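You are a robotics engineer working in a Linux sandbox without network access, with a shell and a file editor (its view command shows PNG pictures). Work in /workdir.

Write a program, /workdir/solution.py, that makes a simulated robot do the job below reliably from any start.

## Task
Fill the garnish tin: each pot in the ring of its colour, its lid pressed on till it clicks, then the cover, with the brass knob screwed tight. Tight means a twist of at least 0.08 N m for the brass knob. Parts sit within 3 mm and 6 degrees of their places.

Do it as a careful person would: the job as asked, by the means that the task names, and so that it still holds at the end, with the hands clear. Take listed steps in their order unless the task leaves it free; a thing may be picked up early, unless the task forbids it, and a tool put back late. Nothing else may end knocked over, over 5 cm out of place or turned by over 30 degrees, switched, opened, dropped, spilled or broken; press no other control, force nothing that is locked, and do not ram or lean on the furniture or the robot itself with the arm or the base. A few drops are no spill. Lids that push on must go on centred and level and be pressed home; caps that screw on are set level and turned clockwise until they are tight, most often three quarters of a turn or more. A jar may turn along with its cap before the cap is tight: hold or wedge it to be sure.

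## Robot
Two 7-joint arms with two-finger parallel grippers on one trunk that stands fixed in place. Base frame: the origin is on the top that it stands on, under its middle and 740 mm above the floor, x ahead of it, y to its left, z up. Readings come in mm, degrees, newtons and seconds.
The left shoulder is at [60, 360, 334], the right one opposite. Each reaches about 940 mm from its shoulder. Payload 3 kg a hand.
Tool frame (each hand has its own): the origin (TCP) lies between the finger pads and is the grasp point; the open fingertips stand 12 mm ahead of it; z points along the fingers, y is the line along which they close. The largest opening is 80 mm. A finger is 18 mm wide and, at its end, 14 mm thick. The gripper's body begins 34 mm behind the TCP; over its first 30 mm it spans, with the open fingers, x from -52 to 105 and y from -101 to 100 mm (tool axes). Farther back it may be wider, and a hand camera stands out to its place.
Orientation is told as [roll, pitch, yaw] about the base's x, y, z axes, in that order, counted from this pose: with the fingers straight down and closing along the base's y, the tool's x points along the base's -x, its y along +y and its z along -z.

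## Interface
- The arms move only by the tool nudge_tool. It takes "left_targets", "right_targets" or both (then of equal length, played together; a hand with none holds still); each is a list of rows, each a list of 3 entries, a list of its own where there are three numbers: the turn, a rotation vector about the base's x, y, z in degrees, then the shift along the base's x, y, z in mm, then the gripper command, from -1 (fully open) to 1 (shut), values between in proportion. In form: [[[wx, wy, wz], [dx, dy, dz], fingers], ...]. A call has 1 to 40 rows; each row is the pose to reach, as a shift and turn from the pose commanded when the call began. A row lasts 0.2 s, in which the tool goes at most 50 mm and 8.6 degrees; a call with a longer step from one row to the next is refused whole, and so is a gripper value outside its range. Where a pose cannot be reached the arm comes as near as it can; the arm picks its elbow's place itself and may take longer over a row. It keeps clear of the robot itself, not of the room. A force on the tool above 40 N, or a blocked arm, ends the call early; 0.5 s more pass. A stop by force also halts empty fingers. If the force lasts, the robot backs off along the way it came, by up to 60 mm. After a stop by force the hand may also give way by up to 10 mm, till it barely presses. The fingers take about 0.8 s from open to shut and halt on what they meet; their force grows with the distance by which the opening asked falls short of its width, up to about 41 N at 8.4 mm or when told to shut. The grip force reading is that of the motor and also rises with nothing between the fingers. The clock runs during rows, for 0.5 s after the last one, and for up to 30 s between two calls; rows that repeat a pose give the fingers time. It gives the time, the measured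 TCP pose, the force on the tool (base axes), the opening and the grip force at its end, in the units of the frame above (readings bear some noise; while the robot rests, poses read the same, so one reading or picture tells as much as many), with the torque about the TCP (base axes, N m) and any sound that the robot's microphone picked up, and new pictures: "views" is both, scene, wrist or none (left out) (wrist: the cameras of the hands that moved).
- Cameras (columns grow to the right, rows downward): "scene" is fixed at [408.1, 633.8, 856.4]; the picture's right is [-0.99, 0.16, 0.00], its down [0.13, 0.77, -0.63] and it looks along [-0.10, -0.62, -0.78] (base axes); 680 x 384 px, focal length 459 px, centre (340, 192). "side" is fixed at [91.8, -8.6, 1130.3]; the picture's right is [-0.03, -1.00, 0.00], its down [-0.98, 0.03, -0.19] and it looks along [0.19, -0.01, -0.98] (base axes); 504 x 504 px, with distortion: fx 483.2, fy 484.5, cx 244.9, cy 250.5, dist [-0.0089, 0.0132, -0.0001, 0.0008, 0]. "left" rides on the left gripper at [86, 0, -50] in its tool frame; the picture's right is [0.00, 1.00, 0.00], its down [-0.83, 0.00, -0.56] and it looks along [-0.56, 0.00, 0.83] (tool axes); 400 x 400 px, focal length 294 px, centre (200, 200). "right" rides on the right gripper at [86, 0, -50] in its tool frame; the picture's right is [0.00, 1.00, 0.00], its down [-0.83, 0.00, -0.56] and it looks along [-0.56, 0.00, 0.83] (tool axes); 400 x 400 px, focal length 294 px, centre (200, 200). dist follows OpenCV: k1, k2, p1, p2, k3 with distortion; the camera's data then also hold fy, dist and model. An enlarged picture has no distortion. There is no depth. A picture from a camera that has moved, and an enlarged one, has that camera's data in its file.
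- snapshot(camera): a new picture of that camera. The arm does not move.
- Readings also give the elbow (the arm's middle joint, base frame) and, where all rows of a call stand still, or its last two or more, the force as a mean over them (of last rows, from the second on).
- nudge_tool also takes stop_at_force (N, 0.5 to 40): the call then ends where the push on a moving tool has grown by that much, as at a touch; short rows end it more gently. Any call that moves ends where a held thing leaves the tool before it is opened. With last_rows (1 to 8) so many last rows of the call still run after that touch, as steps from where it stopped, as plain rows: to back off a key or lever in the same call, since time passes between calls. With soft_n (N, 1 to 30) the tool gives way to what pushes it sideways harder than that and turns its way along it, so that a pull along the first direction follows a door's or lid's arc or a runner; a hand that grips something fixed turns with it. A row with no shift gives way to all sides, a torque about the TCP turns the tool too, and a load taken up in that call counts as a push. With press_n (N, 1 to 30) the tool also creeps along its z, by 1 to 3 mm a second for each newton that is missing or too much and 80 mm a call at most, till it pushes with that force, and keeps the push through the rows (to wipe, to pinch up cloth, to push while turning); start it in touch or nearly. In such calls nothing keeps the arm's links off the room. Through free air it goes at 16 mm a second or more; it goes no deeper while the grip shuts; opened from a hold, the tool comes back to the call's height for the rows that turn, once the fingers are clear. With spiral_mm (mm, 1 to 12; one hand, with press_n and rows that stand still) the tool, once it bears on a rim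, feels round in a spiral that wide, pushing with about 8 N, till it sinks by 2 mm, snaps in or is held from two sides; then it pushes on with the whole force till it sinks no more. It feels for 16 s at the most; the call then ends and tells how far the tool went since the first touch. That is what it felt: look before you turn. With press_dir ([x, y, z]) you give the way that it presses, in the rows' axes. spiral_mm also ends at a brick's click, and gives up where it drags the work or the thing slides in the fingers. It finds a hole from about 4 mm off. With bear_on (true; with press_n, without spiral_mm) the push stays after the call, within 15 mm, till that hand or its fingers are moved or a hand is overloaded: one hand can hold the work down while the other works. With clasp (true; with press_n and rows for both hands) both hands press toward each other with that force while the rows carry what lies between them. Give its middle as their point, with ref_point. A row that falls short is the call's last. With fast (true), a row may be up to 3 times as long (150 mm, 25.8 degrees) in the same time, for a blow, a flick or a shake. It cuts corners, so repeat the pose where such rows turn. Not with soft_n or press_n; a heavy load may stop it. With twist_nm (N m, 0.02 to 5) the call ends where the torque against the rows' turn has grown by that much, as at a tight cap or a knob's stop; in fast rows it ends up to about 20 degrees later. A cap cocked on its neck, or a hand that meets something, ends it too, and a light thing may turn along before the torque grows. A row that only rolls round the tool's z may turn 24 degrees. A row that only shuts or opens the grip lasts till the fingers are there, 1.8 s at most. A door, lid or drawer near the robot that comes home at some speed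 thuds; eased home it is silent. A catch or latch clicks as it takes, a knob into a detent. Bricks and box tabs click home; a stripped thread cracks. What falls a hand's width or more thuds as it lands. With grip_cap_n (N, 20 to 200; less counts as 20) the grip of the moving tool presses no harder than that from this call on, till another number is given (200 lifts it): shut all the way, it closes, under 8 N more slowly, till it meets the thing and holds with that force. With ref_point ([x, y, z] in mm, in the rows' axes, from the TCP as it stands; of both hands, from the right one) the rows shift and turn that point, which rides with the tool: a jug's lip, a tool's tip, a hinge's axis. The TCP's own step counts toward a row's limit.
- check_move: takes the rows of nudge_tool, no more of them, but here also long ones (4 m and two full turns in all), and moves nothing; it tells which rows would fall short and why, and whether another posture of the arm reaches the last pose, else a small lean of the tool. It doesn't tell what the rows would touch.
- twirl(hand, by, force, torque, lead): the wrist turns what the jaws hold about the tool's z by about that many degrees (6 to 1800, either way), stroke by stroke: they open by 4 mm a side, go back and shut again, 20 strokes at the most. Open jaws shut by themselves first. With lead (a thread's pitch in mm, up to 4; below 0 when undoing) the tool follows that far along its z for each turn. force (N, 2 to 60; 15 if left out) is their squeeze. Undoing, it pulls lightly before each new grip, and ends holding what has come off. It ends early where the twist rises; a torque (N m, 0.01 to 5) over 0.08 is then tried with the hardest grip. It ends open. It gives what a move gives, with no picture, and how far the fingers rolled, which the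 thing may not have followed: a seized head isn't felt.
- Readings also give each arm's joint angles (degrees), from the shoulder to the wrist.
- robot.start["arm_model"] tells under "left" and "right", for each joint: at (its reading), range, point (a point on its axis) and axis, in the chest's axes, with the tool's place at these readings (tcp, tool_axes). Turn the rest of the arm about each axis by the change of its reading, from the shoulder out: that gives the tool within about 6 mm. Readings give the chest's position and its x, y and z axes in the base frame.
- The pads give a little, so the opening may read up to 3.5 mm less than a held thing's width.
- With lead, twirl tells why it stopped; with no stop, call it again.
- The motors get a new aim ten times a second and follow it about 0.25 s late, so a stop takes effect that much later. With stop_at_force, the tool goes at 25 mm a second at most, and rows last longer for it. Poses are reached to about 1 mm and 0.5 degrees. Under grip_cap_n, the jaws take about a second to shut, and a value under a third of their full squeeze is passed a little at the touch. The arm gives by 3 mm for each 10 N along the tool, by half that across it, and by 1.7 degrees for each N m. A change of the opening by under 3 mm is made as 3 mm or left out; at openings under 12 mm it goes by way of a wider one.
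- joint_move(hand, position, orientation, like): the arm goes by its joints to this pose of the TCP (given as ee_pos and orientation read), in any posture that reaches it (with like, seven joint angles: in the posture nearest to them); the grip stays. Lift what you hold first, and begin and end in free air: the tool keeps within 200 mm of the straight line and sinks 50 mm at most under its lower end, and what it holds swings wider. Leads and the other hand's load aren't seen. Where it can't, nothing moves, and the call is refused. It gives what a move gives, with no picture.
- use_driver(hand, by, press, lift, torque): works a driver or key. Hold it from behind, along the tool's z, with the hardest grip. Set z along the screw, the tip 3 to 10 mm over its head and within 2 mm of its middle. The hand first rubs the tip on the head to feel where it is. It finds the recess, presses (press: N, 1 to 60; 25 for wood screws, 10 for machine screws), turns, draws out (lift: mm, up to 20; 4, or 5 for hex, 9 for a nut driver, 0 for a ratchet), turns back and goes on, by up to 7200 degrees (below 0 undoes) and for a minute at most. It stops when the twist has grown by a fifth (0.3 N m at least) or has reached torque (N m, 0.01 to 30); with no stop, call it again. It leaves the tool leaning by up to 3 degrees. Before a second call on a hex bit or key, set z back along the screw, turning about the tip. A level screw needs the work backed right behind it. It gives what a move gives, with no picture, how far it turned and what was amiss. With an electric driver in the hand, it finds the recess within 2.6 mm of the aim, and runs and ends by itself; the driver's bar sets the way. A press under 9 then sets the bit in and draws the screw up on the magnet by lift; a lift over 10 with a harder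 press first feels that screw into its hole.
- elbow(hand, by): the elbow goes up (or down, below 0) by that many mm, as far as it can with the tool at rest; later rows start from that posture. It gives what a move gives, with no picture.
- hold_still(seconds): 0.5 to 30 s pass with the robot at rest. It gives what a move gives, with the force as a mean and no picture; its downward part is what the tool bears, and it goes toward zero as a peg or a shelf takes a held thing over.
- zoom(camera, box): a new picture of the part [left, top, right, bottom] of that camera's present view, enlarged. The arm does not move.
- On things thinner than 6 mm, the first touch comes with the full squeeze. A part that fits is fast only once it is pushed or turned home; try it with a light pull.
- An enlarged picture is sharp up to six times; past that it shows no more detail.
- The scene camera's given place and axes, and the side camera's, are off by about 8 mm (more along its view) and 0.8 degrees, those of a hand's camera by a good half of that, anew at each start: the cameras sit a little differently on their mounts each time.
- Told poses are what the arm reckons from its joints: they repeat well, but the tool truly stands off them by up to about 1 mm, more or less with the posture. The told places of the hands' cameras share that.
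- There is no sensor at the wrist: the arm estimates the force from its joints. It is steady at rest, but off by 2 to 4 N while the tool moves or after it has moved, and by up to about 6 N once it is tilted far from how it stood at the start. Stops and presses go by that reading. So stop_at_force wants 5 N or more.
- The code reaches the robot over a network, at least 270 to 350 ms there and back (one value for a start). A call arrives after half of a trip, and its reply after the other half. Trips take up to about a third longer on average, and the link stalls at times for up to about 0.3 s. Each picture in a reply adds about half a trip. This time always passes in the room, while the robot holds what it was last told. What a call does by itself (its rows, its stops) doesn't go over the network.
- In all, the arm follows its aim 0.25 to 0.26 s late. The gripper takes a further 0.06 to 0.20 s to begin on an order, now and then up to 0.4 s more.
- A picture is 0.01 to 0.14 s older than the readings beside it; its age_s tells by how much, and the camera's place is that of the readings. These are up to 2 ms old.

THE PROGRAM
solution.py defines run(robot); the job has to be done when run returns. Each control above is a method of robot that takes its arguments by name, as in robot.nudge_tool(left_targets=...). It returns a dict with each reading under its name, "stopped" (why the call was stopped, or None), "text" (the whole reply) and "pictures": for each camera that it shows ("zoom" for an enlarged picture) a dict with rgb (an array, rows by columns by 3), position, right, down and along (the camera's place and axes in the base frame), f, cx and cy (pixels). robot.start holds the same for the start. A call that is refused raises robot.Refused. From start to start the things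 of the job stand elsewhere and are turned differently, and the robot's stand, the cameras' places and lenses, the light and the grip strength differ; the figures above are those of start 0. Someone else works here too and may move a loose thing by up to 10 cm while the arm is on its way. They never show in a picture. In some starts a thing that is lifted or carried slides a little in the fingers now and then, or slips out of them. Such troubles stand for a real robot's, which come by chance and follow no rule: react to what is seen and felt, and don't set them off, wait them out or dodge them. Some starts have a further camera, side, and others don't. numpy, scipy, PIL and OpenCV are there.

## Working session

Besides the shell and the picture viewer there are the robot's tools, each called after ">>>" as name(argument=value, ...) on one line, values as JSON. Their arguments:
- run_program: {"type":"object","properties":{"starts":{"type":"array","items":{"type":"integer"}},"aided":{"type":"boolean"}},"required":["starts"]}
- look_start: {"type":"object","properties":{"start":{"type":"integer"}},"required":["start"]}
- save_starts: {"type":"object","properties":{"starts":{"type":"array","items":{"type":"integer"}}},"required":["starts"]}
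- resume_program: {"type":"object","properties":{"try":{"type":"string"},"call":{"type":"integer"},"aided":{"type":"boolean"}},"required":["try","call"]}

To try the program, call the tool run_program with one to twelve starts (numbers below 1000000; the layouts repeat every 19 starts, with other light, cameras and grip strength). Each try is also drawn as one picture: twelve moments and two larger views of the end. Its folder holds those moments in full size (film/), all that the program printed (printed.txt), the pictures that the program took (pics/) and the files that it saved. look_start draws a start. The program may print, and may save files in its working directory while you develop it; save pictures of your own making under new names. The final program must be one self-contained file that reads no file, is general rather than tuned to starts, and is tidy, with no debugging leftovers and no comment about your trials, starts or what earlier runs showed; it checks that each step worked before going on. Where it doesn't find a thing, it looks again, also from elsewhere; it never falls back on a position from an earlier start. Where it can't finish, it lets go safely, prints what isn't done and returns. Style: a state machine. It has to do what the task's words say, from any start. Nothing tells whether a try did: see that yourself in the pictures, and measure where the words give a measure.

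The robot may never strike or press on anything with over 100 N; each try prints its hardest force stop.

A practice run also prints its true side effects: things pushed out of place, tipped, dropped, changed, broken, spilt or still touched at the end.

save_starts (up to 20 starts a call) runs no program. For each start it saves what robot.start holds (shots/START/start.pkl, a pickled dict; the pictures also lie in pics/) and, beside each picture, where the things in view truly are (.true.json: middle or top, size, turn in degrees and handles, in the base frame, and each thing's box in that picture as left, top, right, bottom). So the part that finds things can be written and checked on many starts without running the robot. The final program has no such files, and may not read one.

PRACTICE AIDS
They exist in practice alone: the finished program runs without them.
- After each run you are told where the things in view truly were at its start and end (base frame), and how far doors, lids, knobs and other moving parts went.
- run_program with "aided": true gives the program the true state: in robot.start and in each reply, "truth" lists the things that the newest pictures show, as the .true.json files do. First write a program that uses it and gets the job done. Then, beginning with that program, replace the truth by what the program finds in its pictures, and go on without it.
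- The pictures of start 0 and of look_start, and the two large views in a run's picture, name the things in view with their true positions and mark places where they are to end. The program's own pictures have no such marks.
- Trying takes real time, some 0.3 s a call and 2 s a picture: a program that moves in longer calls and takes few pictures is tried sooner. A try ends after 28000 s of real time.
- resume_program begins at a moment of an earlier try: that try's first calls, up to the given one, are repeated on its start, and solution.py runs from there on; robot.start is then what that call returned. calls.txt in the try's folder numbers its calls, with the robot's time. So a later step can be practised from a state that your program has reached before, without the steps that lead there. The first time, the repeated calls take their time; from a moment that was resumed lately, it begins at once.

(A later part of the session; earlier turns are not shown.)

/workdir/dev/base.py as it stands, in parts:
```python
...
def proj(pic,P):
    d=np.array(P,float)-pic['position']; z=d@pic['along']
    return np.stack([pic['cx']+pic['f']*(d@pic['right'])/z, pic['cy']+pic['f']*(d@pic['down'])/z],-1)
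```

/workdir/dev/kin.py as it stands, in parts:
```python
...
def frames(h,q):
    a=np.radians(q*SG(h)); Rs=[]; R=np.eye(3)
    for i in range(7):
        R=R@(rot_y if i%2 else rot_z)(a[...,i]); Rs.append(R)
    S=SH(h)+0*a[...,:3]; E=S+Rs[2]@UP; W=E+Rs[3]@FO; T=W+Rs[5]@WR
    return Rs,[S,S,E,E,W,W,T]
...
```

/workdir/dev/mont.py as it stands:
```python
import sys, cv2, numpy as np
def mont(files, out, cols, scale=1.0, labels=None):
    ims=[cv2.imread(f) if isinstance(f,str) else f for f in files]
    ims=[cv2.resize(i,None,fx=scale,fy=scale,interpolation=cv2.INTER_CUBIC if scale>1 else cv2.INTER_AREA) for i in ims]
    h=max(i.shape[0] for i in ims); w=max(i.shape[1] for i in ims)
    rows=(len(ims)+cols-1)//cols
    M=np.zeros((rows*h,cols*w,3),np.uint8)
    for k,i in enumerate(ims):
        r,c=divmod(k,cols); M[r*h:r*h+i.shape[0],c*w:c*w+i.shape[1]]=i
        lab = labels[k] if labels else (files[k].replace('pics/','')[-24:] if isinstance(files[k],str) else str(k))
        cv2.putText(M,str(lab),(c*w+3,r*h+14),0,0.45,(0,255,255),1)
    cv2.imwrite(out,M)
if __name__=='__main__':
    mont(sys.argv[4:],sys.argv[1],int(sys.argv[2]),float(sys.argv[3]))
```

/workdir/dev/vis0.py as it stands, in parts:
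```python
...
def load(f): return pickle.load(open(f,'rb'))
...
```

```bash
cd /workdir; cat runs/007*/printed.txt | sed 's/ F \[.* q / q /; s/no clear posture reaches the last pose from here/NOPOST/; s/ degrees about the base axes//' | cut -c1-260
```

```text
left t 3.8 [374.5, 734.1, 331.7] [-0.2, 0.0, 0.0] q [-48.0, -9.8, -1.9, 129.8, -0.2, 60.1, -49.8] None []
   wanted [-50 -10   0 130   0  60 -50] [373.8 734.  332. ] 1.8
right t 6.2 [477.8, -286.1, 211.5] [0.0, -0.1, 0.0] q [5.9, -10.1, 4.3, 150.1, 1.1, 39.9, 9.3] None []
   wanted [ 10 -10   0 150   0  40  10] [ 478.  -286.3  211.4] 1.15
right t 7.7 [477.9, -290.3, 207.5] [-0.4, 0.6, -4.1] q [-9.8, -9.9, 19.8, 149.8, 4.8, 40.3, 10.1] None []
   wanted [-10 -10  20 150   5  40  10] [ 477.5 -290.3  207.1] 0.82
right t 10.4 [484.2, -420.0, 223.7] [3.1, -1.8, -11.6] q [27.7, -14.5, -37.5, 150.0, -9.0, 40.0, 9.2] None []
   wanted [ 30 -15 -40 150 -10  40  10] [ 484.2 -420.2  223.6] 1.26
right t 12.4 [455.6, -360.2, 212.9] [0.1, -0.2, -0.2] q [-0.3, -15.2, 0.3, 155.1, 0.2, 39.8, 0.0] None []
   wanted [  0 -15   0 155   0  40   0] [ 455.9 -360.   212.5] 0.95
(109, -476) -180 row 1, 2 (row 1: the arm would meet the robot's body; short by 231.0 mm and 109.0 degrees; NOPOST) 0.4
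(109, -476) -135 row 1, 2 (row 1: the arm would meet the robot's body; short by 230.0 mm and 82.0 degrees; NOPOST) 0.3
(109, -476) -90 row 1, 2 (row 1: the arm would meet the robot's body; short by 230.0 mm and 54.0 degrees; NOPOST) 0.3
(109, -476) -45 row 1, 2 (row 1: the arm would meet the robot's body; short by 237.0 mm and 28.0 degrees; NOPOST) 0.2
(109, -476) 0 row 1, 2 (row 1: the arm would meet the robot's body; short by 237.0 mm and 0.0 degrees; NOPOST) 0.3
(109, -476) 45 row 1, 2 (row 1: the arm would meet the robot's body; short by 237.0 mm and 29.0 degrees; NOPOST) 0.3
(109, -476) 90 row 1, 2 (row 1: the arm would meet the robot's body; short by 237.0 mm and 56.0 degrees; NOPOST; it does with the tool turned by [21.0, 21.0, 0.0]) 0.3
(109, -476) 135 row 1, 2 (row 1: the arm would meet the robot's body; short by 237.0 mm and 84.0 degrees; NOPOST; it does with the tool turned by [21.0, 21.0, 0.0]) 0.3
(183, -394) -180 row 1, 2 (row 1: the arm would meet the robot's body; short by 153.0 mm and 94.0 degrees; NOPOST; it does with the tool turned by [0.0, 30.0, 0.0]) 0.4
(183, -394) -135 row 1, 2 (row 1: the arm would meet the robot's body; short by 153.0 mm and 70.0 degrees; NOPOST) 0.4
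(183, -394) -90 row 1, 2 (row 1: the arm would meet the robot's body; short by 153.0 mm and 47.0 degrees; NOPOST) 0.3
(183, -394) -45 row 1, 2 (row 1: the arm would meet the robot's body; short by 153.0 mm and 23.0 degrees; NOPOST) 0.3
(183, -394) 0 row 1, 2 (row 1: the arm would meet the robot's body; short by 159.0 mm and 0.0 degrees; NOPOST) 0.3
(183, -394) 45 row 1, 2 (row 1: the arm would meet the robot's body; short by 159.0 mm and 25.0 degrees; NOPOST) 0.3
(183, -394) 90 row 1, 2 (row 1: the arm would meet the robot's body; short by 160.0 mm and 49.0 degrees; NOPOST) 0.3
(183, -394) 135 row 1, 2 (row 1: the arm would meet the robot's body; short by 160.0 mm and 74.0 degrees; NOPOST; it does with the tool turned by [0.0, 30.0, 0.0]) 0.3
(200, -331) -180 row 1, 2 (row 1: the arm would meet the robot's body; short by 135.0 mm and 88.0 degrees; NOPOST; it does with the tool turned by [0.0, 15.0, 0.0]) 0.5
(200, -331) -135 row 1, 2 (row 1: the arm would meet the robot's body; short by 135.0 mm and 66.0 degrees; NOPOST; it does with the tool turned by [-11.0, 11.0, 0.0]) 0.3
(200, -331) -90 row 1, 2 (row 1: the arm would meet the robot's body; short by 135.0 mm and 44.0 degrees; NOPOST) 0.3
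(200, -331) -45 row 1, 2 (row 1: the arm would meet the robot's body; short by 136.0 mm and 22.0 degrees; NOPOST) 0.2
(200, -331) 0 row 1, 2 (row 1: the arm would meet the robot's body; short by 136.0 mm and 0.0 degrees; NOPOST) 0.3
(200, -331) 45 row 1, 2 (row 1: the arm would meet the robot's body; short by 136.0 mm and 22.0 degrees; NOPOST; it does with the tool turned by [0.0, 30.0, 0.0]) 0.2
(200, -331) 90 row 1, 2 (row 1: the arm would meet the robot's body; short by 143.0 mm and 46.0 degrees; NOPOST) 0.3
(200, -331) 135 row 1, 2 (row 1: the arm would meet the robot's body; short by 144.0 mm and 70.0 degrees; NOPOST) 0.3
(219, -433) -180 row 1, 2 (row 1: the arm would meet the robot's body; short by 115.0 mm and 77.0 degrees; another posture of the arm reaches the last pose) 0.4
(219, -433) -135 row 1, 2 (row 1: the arm would meet the robot's body; short by 115.0 mm and 58.0 degrees; NOPOST; it does with the tool turned by [21.0, 21.0, 0.0]) 0.3
(219, -433) -90 row 1, 2 (row 1: the arm would meet the robot's body; short by 115.0 mm and 39.0 degrees; NOPOST; it does with the tool turned by [11.0, 11.0, 0.0]) 0.3
(219, -433) -45 row 1, 2 (row 1: the arm would meet the robot's body; short by 115.0 mm and 19.0 degrees; NOPOST; it does with the tool turned by [0.0, 30.0, 0.0]) 0.2
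(219, -433) 0 row 1, 2 (row 1: the arm would meet the robot's body; short by 115.0 mm and 0.0 degrees; NOPOST; it does with the tool turned by [11.0, 11.0, 0.0]) 0.2
(219, -433) 45 row 1, 2 (row 1: the arm would meet the robot's body; short by 127.0 mm and 21.0 degrees; NOPOST; it does with the tool turned by [0.0, 30.0, 0.0]) 0.3
(219, -433) 90 row 1, 2 (row 1: the arm would meet the robot's body; short by 127.0 mm and 43.0 degrees; NOPOST; it does with the tool turned by [11.0, 11.0, 0.0]) 0.3
(219, -433) 135 row 1, 2 (row 1: the arm would meet the robot's body; short by 115.0 mm and 58.0 degrees; another posture of the arm reaches the last pose) 0.3
(291, -342) -180 row 1, 2 (row 1: the arm would meet the robot's body; short by 39.0 mm and 36.0 degrees; another posture of the arm reaches the last pose) 0.5
(291, -342) -135 row 1, 2 (row 1: the arm would meet the robot's body; short by 38.0 mm and 26.0 degrees; another posture of the arm reaches the last pose) 0.3
(291, -342) -90 row 1, 2 (row 1: the arm would meet the robot's body; short by 38.0 mm and 17.0 degrees; another posture of the arm reaches the last pose) 0.3
(291, -342) -45 row 1, 2 (row 1: the arm would meet the robot's body; short by 38.0 mm and 8.0 degrees; another posture of the arm reaches the last pose) 0.2
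(291, -342) 0 row 1, 2 (row 1: the arm would meet the robot's body; short by 38.0 mm and 0.0 degrees; another posture of the arm reaches the last pose) 0.2
(291, -342) 45 row 1, 2 (row 1: the arm would meet the robot's body; short by 54.0 mm and 13.0 degrees; another posture of the arm reaches the last pose) 0.2
(291, -342) 90 row 1, 2 (row 1: the arm would meet the robot's body; short by 38.0 mm and 18.0 degrees; another posture of the arm reaches the last pose) 0.3
(291, -342) 135 row 1, 2 (row 1: the arm would meet the robot's body; short by 39.0 mm and 27.0 degrees; another posture of the arm reaches the last pose) 0.3
48
refused it found no way there; nothing moved
   wanted [-126.9   10.6  148.   171.7  161.8  -18.2   39. ] [ 200. -331.  110.] 0.16
row 1 (row 1: the arm would meet the robot's body; short by 149.0 mm and 85.0 degrees; NOPOST; it does with the tool turned by [0.0, 15.0, 0.0]) 0.3
refused it found no way there; nothing moved
   wanted [ -33.5  -11.2   34.6  172.  -159.5  -18.3  -19. ] [ 200. -331.  110.] 0.17
row 1 (row 1: the arm would meet the robot's body; short by 149.0 mm and 85.0 degrees; NOPOST; it does with the tool turned by [0.0, 15.0, 0.0]) 0.3
right t 28.4 [455.6, -360.2, 212.9] [0.1, -0.2, -0.2] q [-0.2, -15.2, 0.2, 155.1, 0.2, 39.9, 0.0] None []
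   wanted [  0 -15   0 155   0  40   0] [ 455.9 -360.   212.5] 0.44
112
refused it found no way there; nothing moved
   wanted [  87.6    9.1 -122.1  166.7 -156.6  -19.7  -27. ] [ 219. -433.  110.] 0.14
row 1 (row 1: the arm would meet the robot's body; short by 123.0 mm and 60.0 degrees; another posture of the arm reaches the last pose) 0.3
refused it found no way there; nothing moved
   wanted [ 45.4 -10.  -59.3 167.  154.1 -20.   41. ] [ 219. -433.  110.] 0.14
row 1 (row 1: the arm would meet the robot's body; short by 123.0 mm and 60.0 degrees; another posture of the arm reaches the last pose) 0.3
right t 31.2 [455.6, -360.2, 212.9] [0.1, -0.2, -0.2] q [-0.2, -15.2, 0.2, 155.1, 0.2, 39.9, 0.0] None []
   wanted [  0 -15   0 155   0  40   0] [ 455.9 -360.   212.5] 0.43
0
Traceback (most recent call last):
  File "solution.py", line 102, in run
    for q in Q[np.argsort(-m)[[0,6]]]:
               ~~~~~~~~~~~~~~^^^^^^^
IndexError: index 0 is out of bounds for axis 0 with size 0
```

```bash
cd /workdir; cat > dev/body.py <<'E'
LINKS=[ # frame, x,y,z,r
 (0,0,0,-180,57),(0,0,0,-125,57),(0,0,-25,-65,57),(0,0,-72,0,57),(0,0,-25,0,57),
 (1,0,25,0,57),(1,0,72,0,57),(1,0,25,65,57),(1,0,0,125,57),(1,0,0,175,57),
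 (2,-82,0,-95,57),(2,-50,25,-40,55),(2,0,55,0,55),(3,0,-55,0,55),(3,-50,-25,45,55),(3,-82,0,105,57),
 (4,0,0,-225,57),(4,0,40,-180,48),(4,0,80,-135,32),(4,0,88,-95,32),(4,0,90,-55,36),(4,0,75,0,55),
 (5,0,0,0,52),(5,-45,0,0,48),(5,-88,0,-35,48),(5,-88,0,15,47),
 (6,0,0,-135,46),(6,0,60,-122,30),(6,0,-60,-122,30),
 (6,0,-75,-85,32),(6,0,-25,-85,32),(6,0,25,-85,32),(6,0,75,-85,32),
 (6,0,-82,-54,24),(6,0,-41,-54,24),(6,0,0,-54,24),(6,0,41,-54,24),(6,0,82,-54,24),
 (6,-35,0,-52,24),(6,50,0,-75,14),(6,88,0,-54,24)]
LINKS=np.array(LINKS,float)
def spheres(h,q):
    Rs,P=frames(h,q); f=LINKS[:,0].astype(int)
    Rs=np.stack(Rs,-3)[...,f,:,:]; P=np.stack(P,-2)[...,f,:]
    return P+np.einsum('...ij,...j->...i',Rs,LINKS[:,1:4])
E
cat > dev/t4.py <<'E'
exec(open('base.py').read()); exec(open('kin.py').read()); exec(open('body.py').read())
from mont import mont
out=[]
FIX=[(0,0,20,55),(0,0,70,45),(45,0,108,32),(0,0,108,35),(-50,0,108,35),(-90,0,112,40)]+[(-12-(z-120)*.14,0,z,22) for z in range(150,1100,60)]
for y in(360,-360): FIX+=[(60,y,30,75),(60,y,105,62),(-20,y-40,30,60),(-20,y+40,30,60),(0,y,80,60)]
for s,c in [(7,'side'),(2,'side'),(5,'side'),(13,'side'),(14,'side'),(15,'side'),(3,'side'),(1,'side')]:
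    d=pickle.load(open(f'../shots/{s}/start.pkl','rb')); p=d['pictures'][c]
    im=(255*(p['rgb'][...,::-1]/255)**.6).astype(np.uint8).copy()
    S=[np.c_[spheres(h,np.array(d[h+'_joint angles'])),LINKS[:,4]] for h in('left','right')]+[np.array(FIX)]
    for k,X in enumerate(S):
        for x in X:
            z=(x[:3]-p['position'])@p['along']
            if z>200:
                u=proj(p,x[:3]); cv2.circle(im,(int(u[0]),int(u[1])),int(p['f']*x[3]/z),[(0,0,255),(0,160,0),(0,255,255)][k],1)
    out.append(im)
mont(out,'../view/a.png',4,1)
E
cd dev; python3 t4.py
```

```text
(no output)
```

View /workdir/view/a.png

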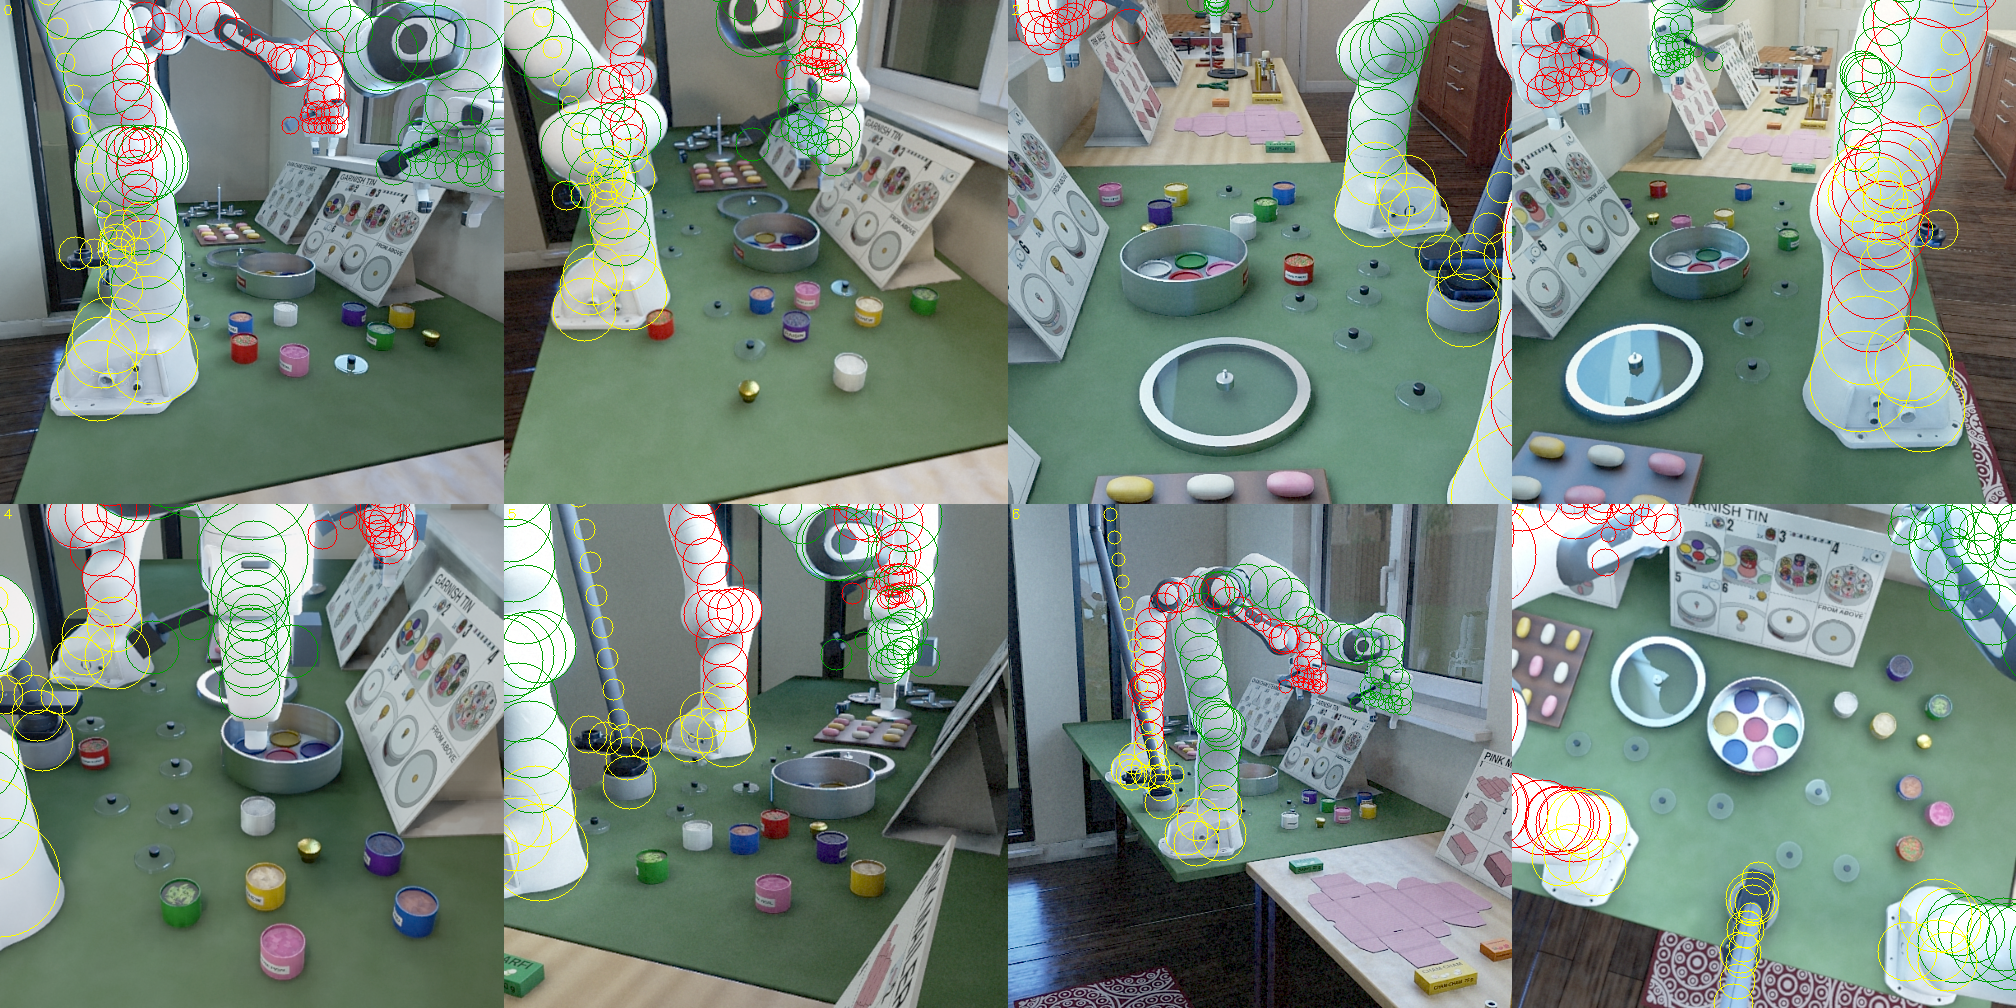

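```bash
cd /workdir; ls; ls dev runs shots | head -100; cat dev/base.py; cat dev/kin.py; cat dev/body.py; cat dev/vis0.py
```

```text
dev
pics
runs
shots
solution.py
start0
view
dev:
base.py
body.py
e_left0.npy
e_right0.npy
kin.py
mont.py
t1.py
t2.py
t3.py
t4.py
vis0.py

runs:
002_start0
003_start0
004_start0
005_start0
006_start0
007_start0

shots:
0
1
10
11
12
13
14
15
16
17
18
2
3
4
5
6
7
8
9
import numpy as np, cv2, pickle, math
from scipy.spatial.transform import Rotation as Rot
R0=np.diag([-1.,1.,-1.])
def rpy2R(o): return Rot.from_euler('xyz',o,degrees=True).as_matrix()@R0
def R2rpy(R): return Rot.from_matrix(R@R0).as_euler('xyz',degrees=True)
class B:
    def __init__(s,robot):
        s.r=robot; s.last=robot.start; s.n=0
        s.g={h:1-2*min(1,robot.start[h+'_opening']/80.) for h in('left','right')}
        s.cmd={h:s.pose(h) for h in('left','right')}
    def pose(s,h): return np.array(s.last[h+'_ee_pos']),rpy2R(s.last[h+'_orientation'])
    def call(s,name,**k):
        r=getattr(s.r,name)(**k)
        if 'left_ee_pos' in r: s.last=r
        return r
    def rows(s,h,p,o,g=None,step=40,ang=8):
        p0,Ra=s.cmd[h]; R=rpy2R(o) if np.ndim(o)==1 else o
        w=Rot.from_matrix(R@Ra.T).as_rotvec(degrees=True); d=np.array(p,float)-p0
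        n=max(1,math.ceil(max(np.linalg.norm(d)/step,np.linalg.norm(w)/ang)))
        if g is not None: s.g[h]=g
        return [[(w*i/n).tolist(),(d*i/n).tolist(),float(s.g[h])] for i in range(1,n+1)]
    def go(s,h,p,o,g=None,step=40,hold=1,**k):
        rows=s.rows(h,p,o,g,step); rows+= [rows[-1]]*hold
        r=s.call('nudge_tool',**{h+'_targets':rows},**k)
        s.cmd[h]=s.pose(h) if (r['stopped'] or 'press_n' in k or 'out of reach' in r['text']) else (np.array(p,float),rpy2R(o) if np.ndim(o)==1 else o)
        s.show(h,r); return r
    def do(s,h,name,**k):
        r=s.call(name,**k); s.cmd[h]=s.pose(h); s.show(h,r); return r
    def show(s,h,r):
        print(h,'t',r['clock'],r[h+'_ee_pos'],r[h+'_orientation'],'F',r[h+'_ft_force'],'M',r[h+'_moment'],'op',r[h+'_opening'],r[h+'_finger_force'],'q',r[h+'_joint angles'],r['stopped'], [l for l in r['text'].split('\n') if not l.startswith(('left_','right_','chest','clock','left joints','right joints','stopped in'))])
    def save(s,name,pic):
        cv2.imwrite(name+'.png',pic['rgb'][...,::-1]); pickle.dump(pic,open(name+'.pkl','wb'))
    def snap(s,cam,name):
        r=s.r.snapshot(camera=cam); s.save(name,r['pictures'][cam]); return r['pictures'][cam]
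    def zoom(s,cam,box,name):
        r=s.r.zoom(camera=cam,box=[int(b) for b in box]); s.save(name,r['pictures']['zoom']); return r['pictures']['zoom']
    def zoomat(s,cam,pic,P,half,name):
        u=proj(pic,P); return s.zoom(cam,[u[0]-half,u[1]-half,u[0]+half,u[1]+half],name)
def proj(pic,P):
    d=np.array(P,float)-pic['position']; z=d@pic['along']
    return np.stack([pic['cx']+pic['f']*(d@pic['right'])/z, pic['cy']+pic['f']*(d@pic['down'])/z],-1)
def rot_z(a):
    c,s=np.cos(a),np.sin(a); o=np.zeros_like(c)
    return np.stack([c,-s,o,s,c,o,o,o,o+1],-1).reshape(np.shape(a)+(3,3))
def rot_y(a):
    c,s=np.cos(a),np.sin(a); o=np.zeros_like(c)
    return np.stack([c,o,s,o,o+1,o,-s,o,c],-1).reshape(np.shape(a)+(3,3))
UP=np.array([82.5,0,316]); FO=np.array([-82.5,0,384]); WR=np.array([-88.,0,207])
LO=np.array([-164,-99,-164,6,-164,-33,-209.]); HI=np.array([164,99,164,174,164,179,119.])
def SG(h): return np.array([1,1,1,1,1,1,1.]) if h=='right' else np.array([-1,1,-1,1,-1,1,-1.])
def SH(h): return np.array([60,-360. if h=='right' else 360.,334])
def frames(h,q):
    a=np.radians(q*SG(h)); Rs=[]; R=np.eye(3)
    for i in range(7):
        R=R@(rot_y if i%2 else rot_z)(a[...,i]); Rs.append(R)
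    S=SH(h)+0*a[...,:3]; E=S+Rs[2]@UP; W=E+Rs[3]@FO; T=W+Rs[5]@WR
    return Rs,[S,S,E,E,W,W,T]
def ik(h,p,R,step=2.):
    sg=SG(h); a7=np.radians(np.arange(LO[6],HI[6],step))*sg[6]
    R6=R@rot_z(-a7); v=p-R6@WR-SH(h)
    l1,l2=np.linalg.norm(UP),np.linalg.norm(FO)
    with np.errstate(invalid='ignore'):
        a4=np.arccos(((v*v).sum(1)-l1*l1-l2*l2)/(2*l1*l2))+np.arctan2(UP[0],UP[2])-np.arctan2(FO[0],FO[2])
        v4=rot_y(-a4)@UP+FO; v6=np.einsum('nji,nj->ni',R6,v)
        half=np.arccos(v4[:,2]/np.hypot(v6[:,0],v6[:,2]))
    out=[]
    for k in (1,-1):
        a6=np.arctan2(-v6[:,0],v6[:,2])+k*half
        u=np.einsum('nij,nj->ni',rot_y(a6),v6)
        a5=np.arctan2(0,v4[:,0])-np.arctan2(u[:,1],u[:,0])
        R3=R6@rot_y(-a6)@rot_z(-a5)@rot_y(-a4)
        for m in (1,-1):
            a2=m*np.arccos(np.clip(R3[:,2,2],-1,1)); a1=np.arctan2(m*R3[:,1,2],m*R3[:,0,2]); a3=np.arctan2(m*R3[:,2,1],-m*R3[:,2,0])
            out.append(np.stack([a1,a2,a3,a4,a5,a6,a7],1))
    q=np.degrees(np.concatenate(out))*sg; q[:,:6]=(q[:,:6]+180)%360-180
    return q[((q>LO)&(q<HI)).all(1)]
LINKS=[ # frame, x,y,z,r
 (0,0,0,-180,57),(0,0,0,-125,57),(0,0,-25,-65,57),(0,0,-72,0,57),(0,0,-25,0,57),
 (1,0,25,0,57),(1,0,72,0,57),(1,0,25,65,57),(1,0,0,125,57),(1,0,0,175,57),
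 (2,-82,0,-95,57),(2,-50,25,-40,55),(2,0,55,0,55),(3,0,-55,0,55),(3,-50,-25,45,55),(3,-82,0,105,57),
 (4,0,0,-225,57),(4,0,40,-180,48),(4,0,80,-135,32),(4,0,88,-95,32),(4,0,90,-55,36),(4,0,75,0,55),
 (5,0,0,0,52),(5,-45,0,0,48),(5,-88,0,-35,48),(5,-88,0,15,47),
 (6,0,0,-135,46),(6,0,60,-122,30),(6,0,-60,-122,30),
 (6,0,-75,-85,32),(6,0,-25,-85,32),(6,0,25,-85,32),(6,0,75,-85,32),
 (6,0,-82,-54,24),(6,0,-41,-54,24),(6,0,0,-54,24),(6,0,41,-54,24),(6,0,82,-54,24),
 (6,-35,0,-52,24),(6,50,0,-75,14),(6,88,0,-54,24)]
LINKS=np.array(LINKS,float)
def spheres(h,q):
    Rs,P=frames(h,q); f=LINKS[:,0].astype(int)
    Rs=np.stack(Rs,-3)[...,f,:,:]; P=np.stack(P,-2)[...,f,:]
    return P+np.einsum('...ij,...j->...i',Rs,LINKS[:,1:4])
import numpy as np, cv2, pickle, sys
from scipy.spatial.transform import Rotation as Rot
from scipy.optimize import least_squares
from scipy import ndimage as ndi
def load(f): return pickle.load(open(f,'rb'))
def cam(p,e=np.zeros(6)):
    R=np.stack([p['right'],p['down'],p['along']],1); u,_,v=np.linalg.svd(R); R=u@v
    return p['position']+R@e[:3], R@Rot.from_rotvec(np.radians(e[3:])).as_matrix()
def proj(p,P,e=np.zeros(6)):
    c,R=cam(p,e); d=(np.asarray(P,float)-c)@R
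    return np.stack([p['cx']+p['f']*d[...,0]/d[...,2]-.5,p['cy']+p['f']*d[...,1]/d[...,2]-.5],-1)
def back(p,uv,z,e=np.zeros(6)):
    c,R=cam(p,e); uv=np.asarray(uv,float)
    d=np.stack([(uv[...,0]+.5-p['cx'])/p['f'],(uv[...,1]+.5-p['cy'])/p['f'],np.ones(uv.shape[:-1])],-1)@R.T
    return c+d*((z-c[2])/d[...,2])[...,None]
def samp(img,uv):
    uv=uv.astype(np.float32); return cv2.remap(img,uv[...,0],uv[...,1],cv2.INTER_CUBIC,borderMode=cv2.BORDER_CONSTANT)
def ortho(p,c,z,half,res,e=np.zeros(6)):
    g=np.arange(-half,half,res); X,Y=np.meshgrid(c[0]-g,c[1]-g,indexing='ij')
    return samp(p['rgb'],proj(p,np.stack([X,Y,np.full_like(X,z)],-1),e))
def polar(p,c,z,rs,n,e=np.zeros(6),a0=0):
    a=a0+np.arange(n)*2*np.pi/n
    P=np.stack([c[0]+np.cos(a)[:,None]*rs,c[1]+np.sin(a)[:,None]*rs,np.full((n,len(rs)),float(z))],-1)
    uv=proj(p,P,e); return samp(p['rgb'].astype(np.float32),uv),uv
```

```bash
cd /workdir; cat dev/t2.py; cat dev/t4.py; ls shots/0 shots/0/pics; cat shots/0/pics/*side*.true.json | head -80
```

```text
from vis0 import *
from mont import mont
D='../runs/004_start0/'
V=[load(D+'cal%d.pkl'%k) for k in range(4)]; Z=[load(D+'calz%d.pkl'%k) for k in range(4)]
def edges(p,c,z,r,w,n,e,mode,sel=None):
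    rs=np.arange(r-w,r+w+1e-6,0.1); I,uv=polar(p,c,z,rs,n,e)
    H,W=p['rgb'].shape[:2]
    ok=((uv>2)&(uv<W-3)).all((1,2))
    I=np.sqrt(np.maximum(I,0))
    if mode=='ridge': G=-ndi.gaussian_filter1d(I.sum(2),8,axis=1,order=2,mode='nearest')
    else:
        g=ndi.gaussian_filter1d(I,2.5,axis=1,order=1,mode='nearest')
        G=g.sum(2)*mode
    k=G.argmax(1); ok&=(k>1)&(k<len(rs)-2)
    a=np.arange(n)*2*np.pi/n; cp=cam(p,e)[0]
    far=(np.cos(a)*(c[0]+r*np.cos(a)-cp[0])+np.sin(a)*(c[1]+r*np.sin(a)-cp[1]))/(cp[2]-z)
    if sel=='far': ok&=far>0.03
    if sel=='near': ok&=far<-0.03
    return uv[np.arange(n),k][ok]
x=np.array([0,0,0,0,0,0, 370,-24,-84,66,28.2,10,4.8,98.6,60.,28.2])
def cs(x): 
    a=np.radians(x[8]+60*np.arange(6)); return [x[6:8]]+[x[6:8]+x[9]*np.array([np.cos(t),np.sin(t)]) for t in a]
for it,w in enumerate([4,3,2,1.5,1.2]):
    obs=[]
    for p in V:
        obs.append((p,'rim',0,edges(p,x[6:8],x[14],x[13],2*w,120,x[:6],'ridge')))
    for p in Z:
        for i,c in enumerate(cs(x)):
            obs.append((p,'far',i,edges(p,c,x[11],x[10],w,60,x[:6],1,'far')))
            obs.append((p,'near',i,edges(p,c,x[12],x[15],w,60,x[:6],1,'near')))
    def res(x,split=False):
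        C=cs(x); out=[]
        for p,k,i,uv in obs:
            z,r={'rim':(x[14],x[13]),'far':(x[11],x[10]),'near':(x[12],x[15])}[k]
            out.append(np.linalg.norm(back(p,uv,z,x[:6])[:,:2]-C[i],axis=1)-r)
        return out if split else np.concatenate(out+[[10*(x[14]-60)]])
    s=least_squares(res,x,loss='cauchy',f_scale=.3); x=s.x
    print(np.round(x,2),np.median(abs(s.fun)))
for k in ('rim','far','near'):
    print(k,np.median(abs(np.concatenate([r for r,o in zip(res(x,True),obs) if o[1]==k]))))
np.save('e_right0.npy',x)
exec(open('base.py').read()); exec(open('kin.py').read()); exec(open('body.py').read())
from mont import mont
out=[]
FIX=[(0,0,20,55),(0,0,70,45),(45,0,108,32),(0,0,108,35),(-50,0,108,35),(-90,0,112,40)]+[(-12-(z-120)*.14,0,z,22) for z in range(150,1100,60)]
for y in(360,-360): FIX+=[(60,y,30,75),(60,y,105,62),(-20,y-40,30,60),(-20,y+40,30,60),(0,y,80,60)]
for s,c in [(7,'side'),(2,'side'),(5,'side'),(13,'side'),(14,'side'),(15,'side'),(3,'side'),(1,'side')]:
    d=pickle.load(open(f'../shots/{s}/start.pkl','rb')); p=d['pictures'][c]
    im=(255*(p['rgb'][...,::-1]/255)**.6).astype(np.uint8).copy()
    S=[np.c_[spheres(h,np.array(d[h+'_joint angles'])),LINKS[:,4]] for h in('left','right')]+[np.array(FIX)]
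    for k,X in enumerate(S):
        for x in X:
            z=(x[:3]-p['position'])@p['along']
            if z>200:
                u=proj(p,x[:3]); cv2.circle(im,(int(u[0]),int(u[1])),int(p['f']*x[3]/z),[(0,0,255),(0,160,0),(0,255,255)][k],1)
    out.append(im)
mont(out,'../view/a.png',4,1)
shots/0:
pics
start.pkl

shots/0/pics:
000_left.json
000_left.png
000_left.true.json
000_right.json
000_right.png
000_right.true.json
000_scene.json
000_scene.png
000_scene.true.json
000_side.json
000_side.png
000_side.true.json
{"time_s": 0.0, "things": [{"name": "garnish tin", "centre": [370.0, -24.0, 30.0], "size": [200.0, 200.0, 60.0], "yaw": -84.0, "tilt": 0, "foot_top_z": [0.0, 60.0], "box": [208, 180, 296, 269]}, {"name": "candied fruit pot", "centre": [200.0, -331.0, 18.0], "size": [48.0, 48.0, 36.0], "yaw": 74.0, "tilt": 0, "foot_top_z": [0.0, 36.0], "box": [376, 282, 400, 305]}, {"name": "pistachio pot", "centre": [180.0, -202.0, 18.0], "size": [48.0, 48.0, 36.0], "yaw": -16.0, "tilt": 0, "foot_top_z": [0.0, 36.0], "box": [321, 293, 344, 315]}, {"name": "coconut pot", "centre": [593.0, -320.0, 18.0], "size": [48.0, 48.0, 36.0], "yaw": 115.0, "tilt": 0, "foot_top_z": [0.0, 36.0], "box": [358, 121, 381, 145]}, {"name": "raisin pot", "centre": [426.0, -200.0, 18.0], "size": [48.0, 48.0, 36.0], "yaw": -10.0, "tilt": 0, "foot_top_z": [0.0, 36.0], "box": [314, 189, 336, 212]}, {"name": "cashew pot", "centre": [399.0, -459.0, 18.0], "size": [48.0, 48.0, 36.0], "yaw": 53.0, "tilt": 0, "foot_top_z": [0.0, 36.0], "box": [422, 196, 447, 220]}, {"name": "almond pot", "centre": [291.0, -342.0, 18.0], "size": [48.0, 48.0, 36.0], "yaw": 64.0, "tilt": 0, "foot_top_z": [0.0, 36.0], "box": [377, 242, 401, 265]}, {"name": "rose petal pot", "centre": [71.0, -230.0, 18.0], "size": [48.0, 48.0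, 36.0], "yaw": -11.0, "tilt": 0, "foot_top_z": [0.0, 36.0], "box": [336, 341, 360, 363]}, {"name": "tin cover", "centre": [416.0, 239.0, 18.0], "size": [208.0, 208.0, 36.0], "yaw": -91.0, "tilt": 0, "foot_top_z": [0.0, 36.0], "box": [99, 171, 186, 255]}, {"name": "pot lid", "centre": [222.0, 328.0, 10.0], "size": [55.0, 55.0, 20.0], "yaw": -170.0, "tilt": 0, "foot_top_z": [0.0, 20.0], "box": [91, 281, 116, 305]}, {"name": "pot lid", "centre": [256.0, 141.0, 10.0], "size": [55.0, 55.0, 20.0], "yaw": -117.0, "tilt": 0, "foot_top_z": [0.0, 20.0], "box": [172, 265, 196, 288]}, {"name": "pot lid", "centre": [97.0, 184.0, 10.0], "size": [55.0, 55.0, 20.0], "yaw": 48.0, "tilt": 0, "foot_top_z": [0.0, 20.0], "box": [153, 334, 178, 358]}, {"name": "pot lid", "centre": [197.0, 36.0, 10.0], "size": [55.0, 55.0, 20.0], "yaw": -116.0, "tilt": 0, "foot_top_z": [0.0, 20.0], "box": [216, 288, 240, 312]}, {"name": "pot lid", "centre": [149.0, -71.0, 10.0], "size": [55.0, 55.0, 20.0], "yaw": -149.0, "tilt": 0, "foot_top_z": [0.0, 20.0], "box": [263, 307, 288, 332]}, {"name": "pot lid", "centre": [327.0, -190.0, 10.0], "size": [55.0, 55.0, 20.0], "yaw": 84.0, "tilt": 0, "foot_top_z": [0.0, 20.0], "box": [310, 231, 334, 254]}, {"name": "pot lid", "centre": [245.0, -426.0, 10.0], "size": [55.0, 55.0, 20.0], "yaw": -108.0, "tilt": 0, "foot_top_z": [0.0, 20.0], "box": [413, 262, 437, 286]}]}
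```

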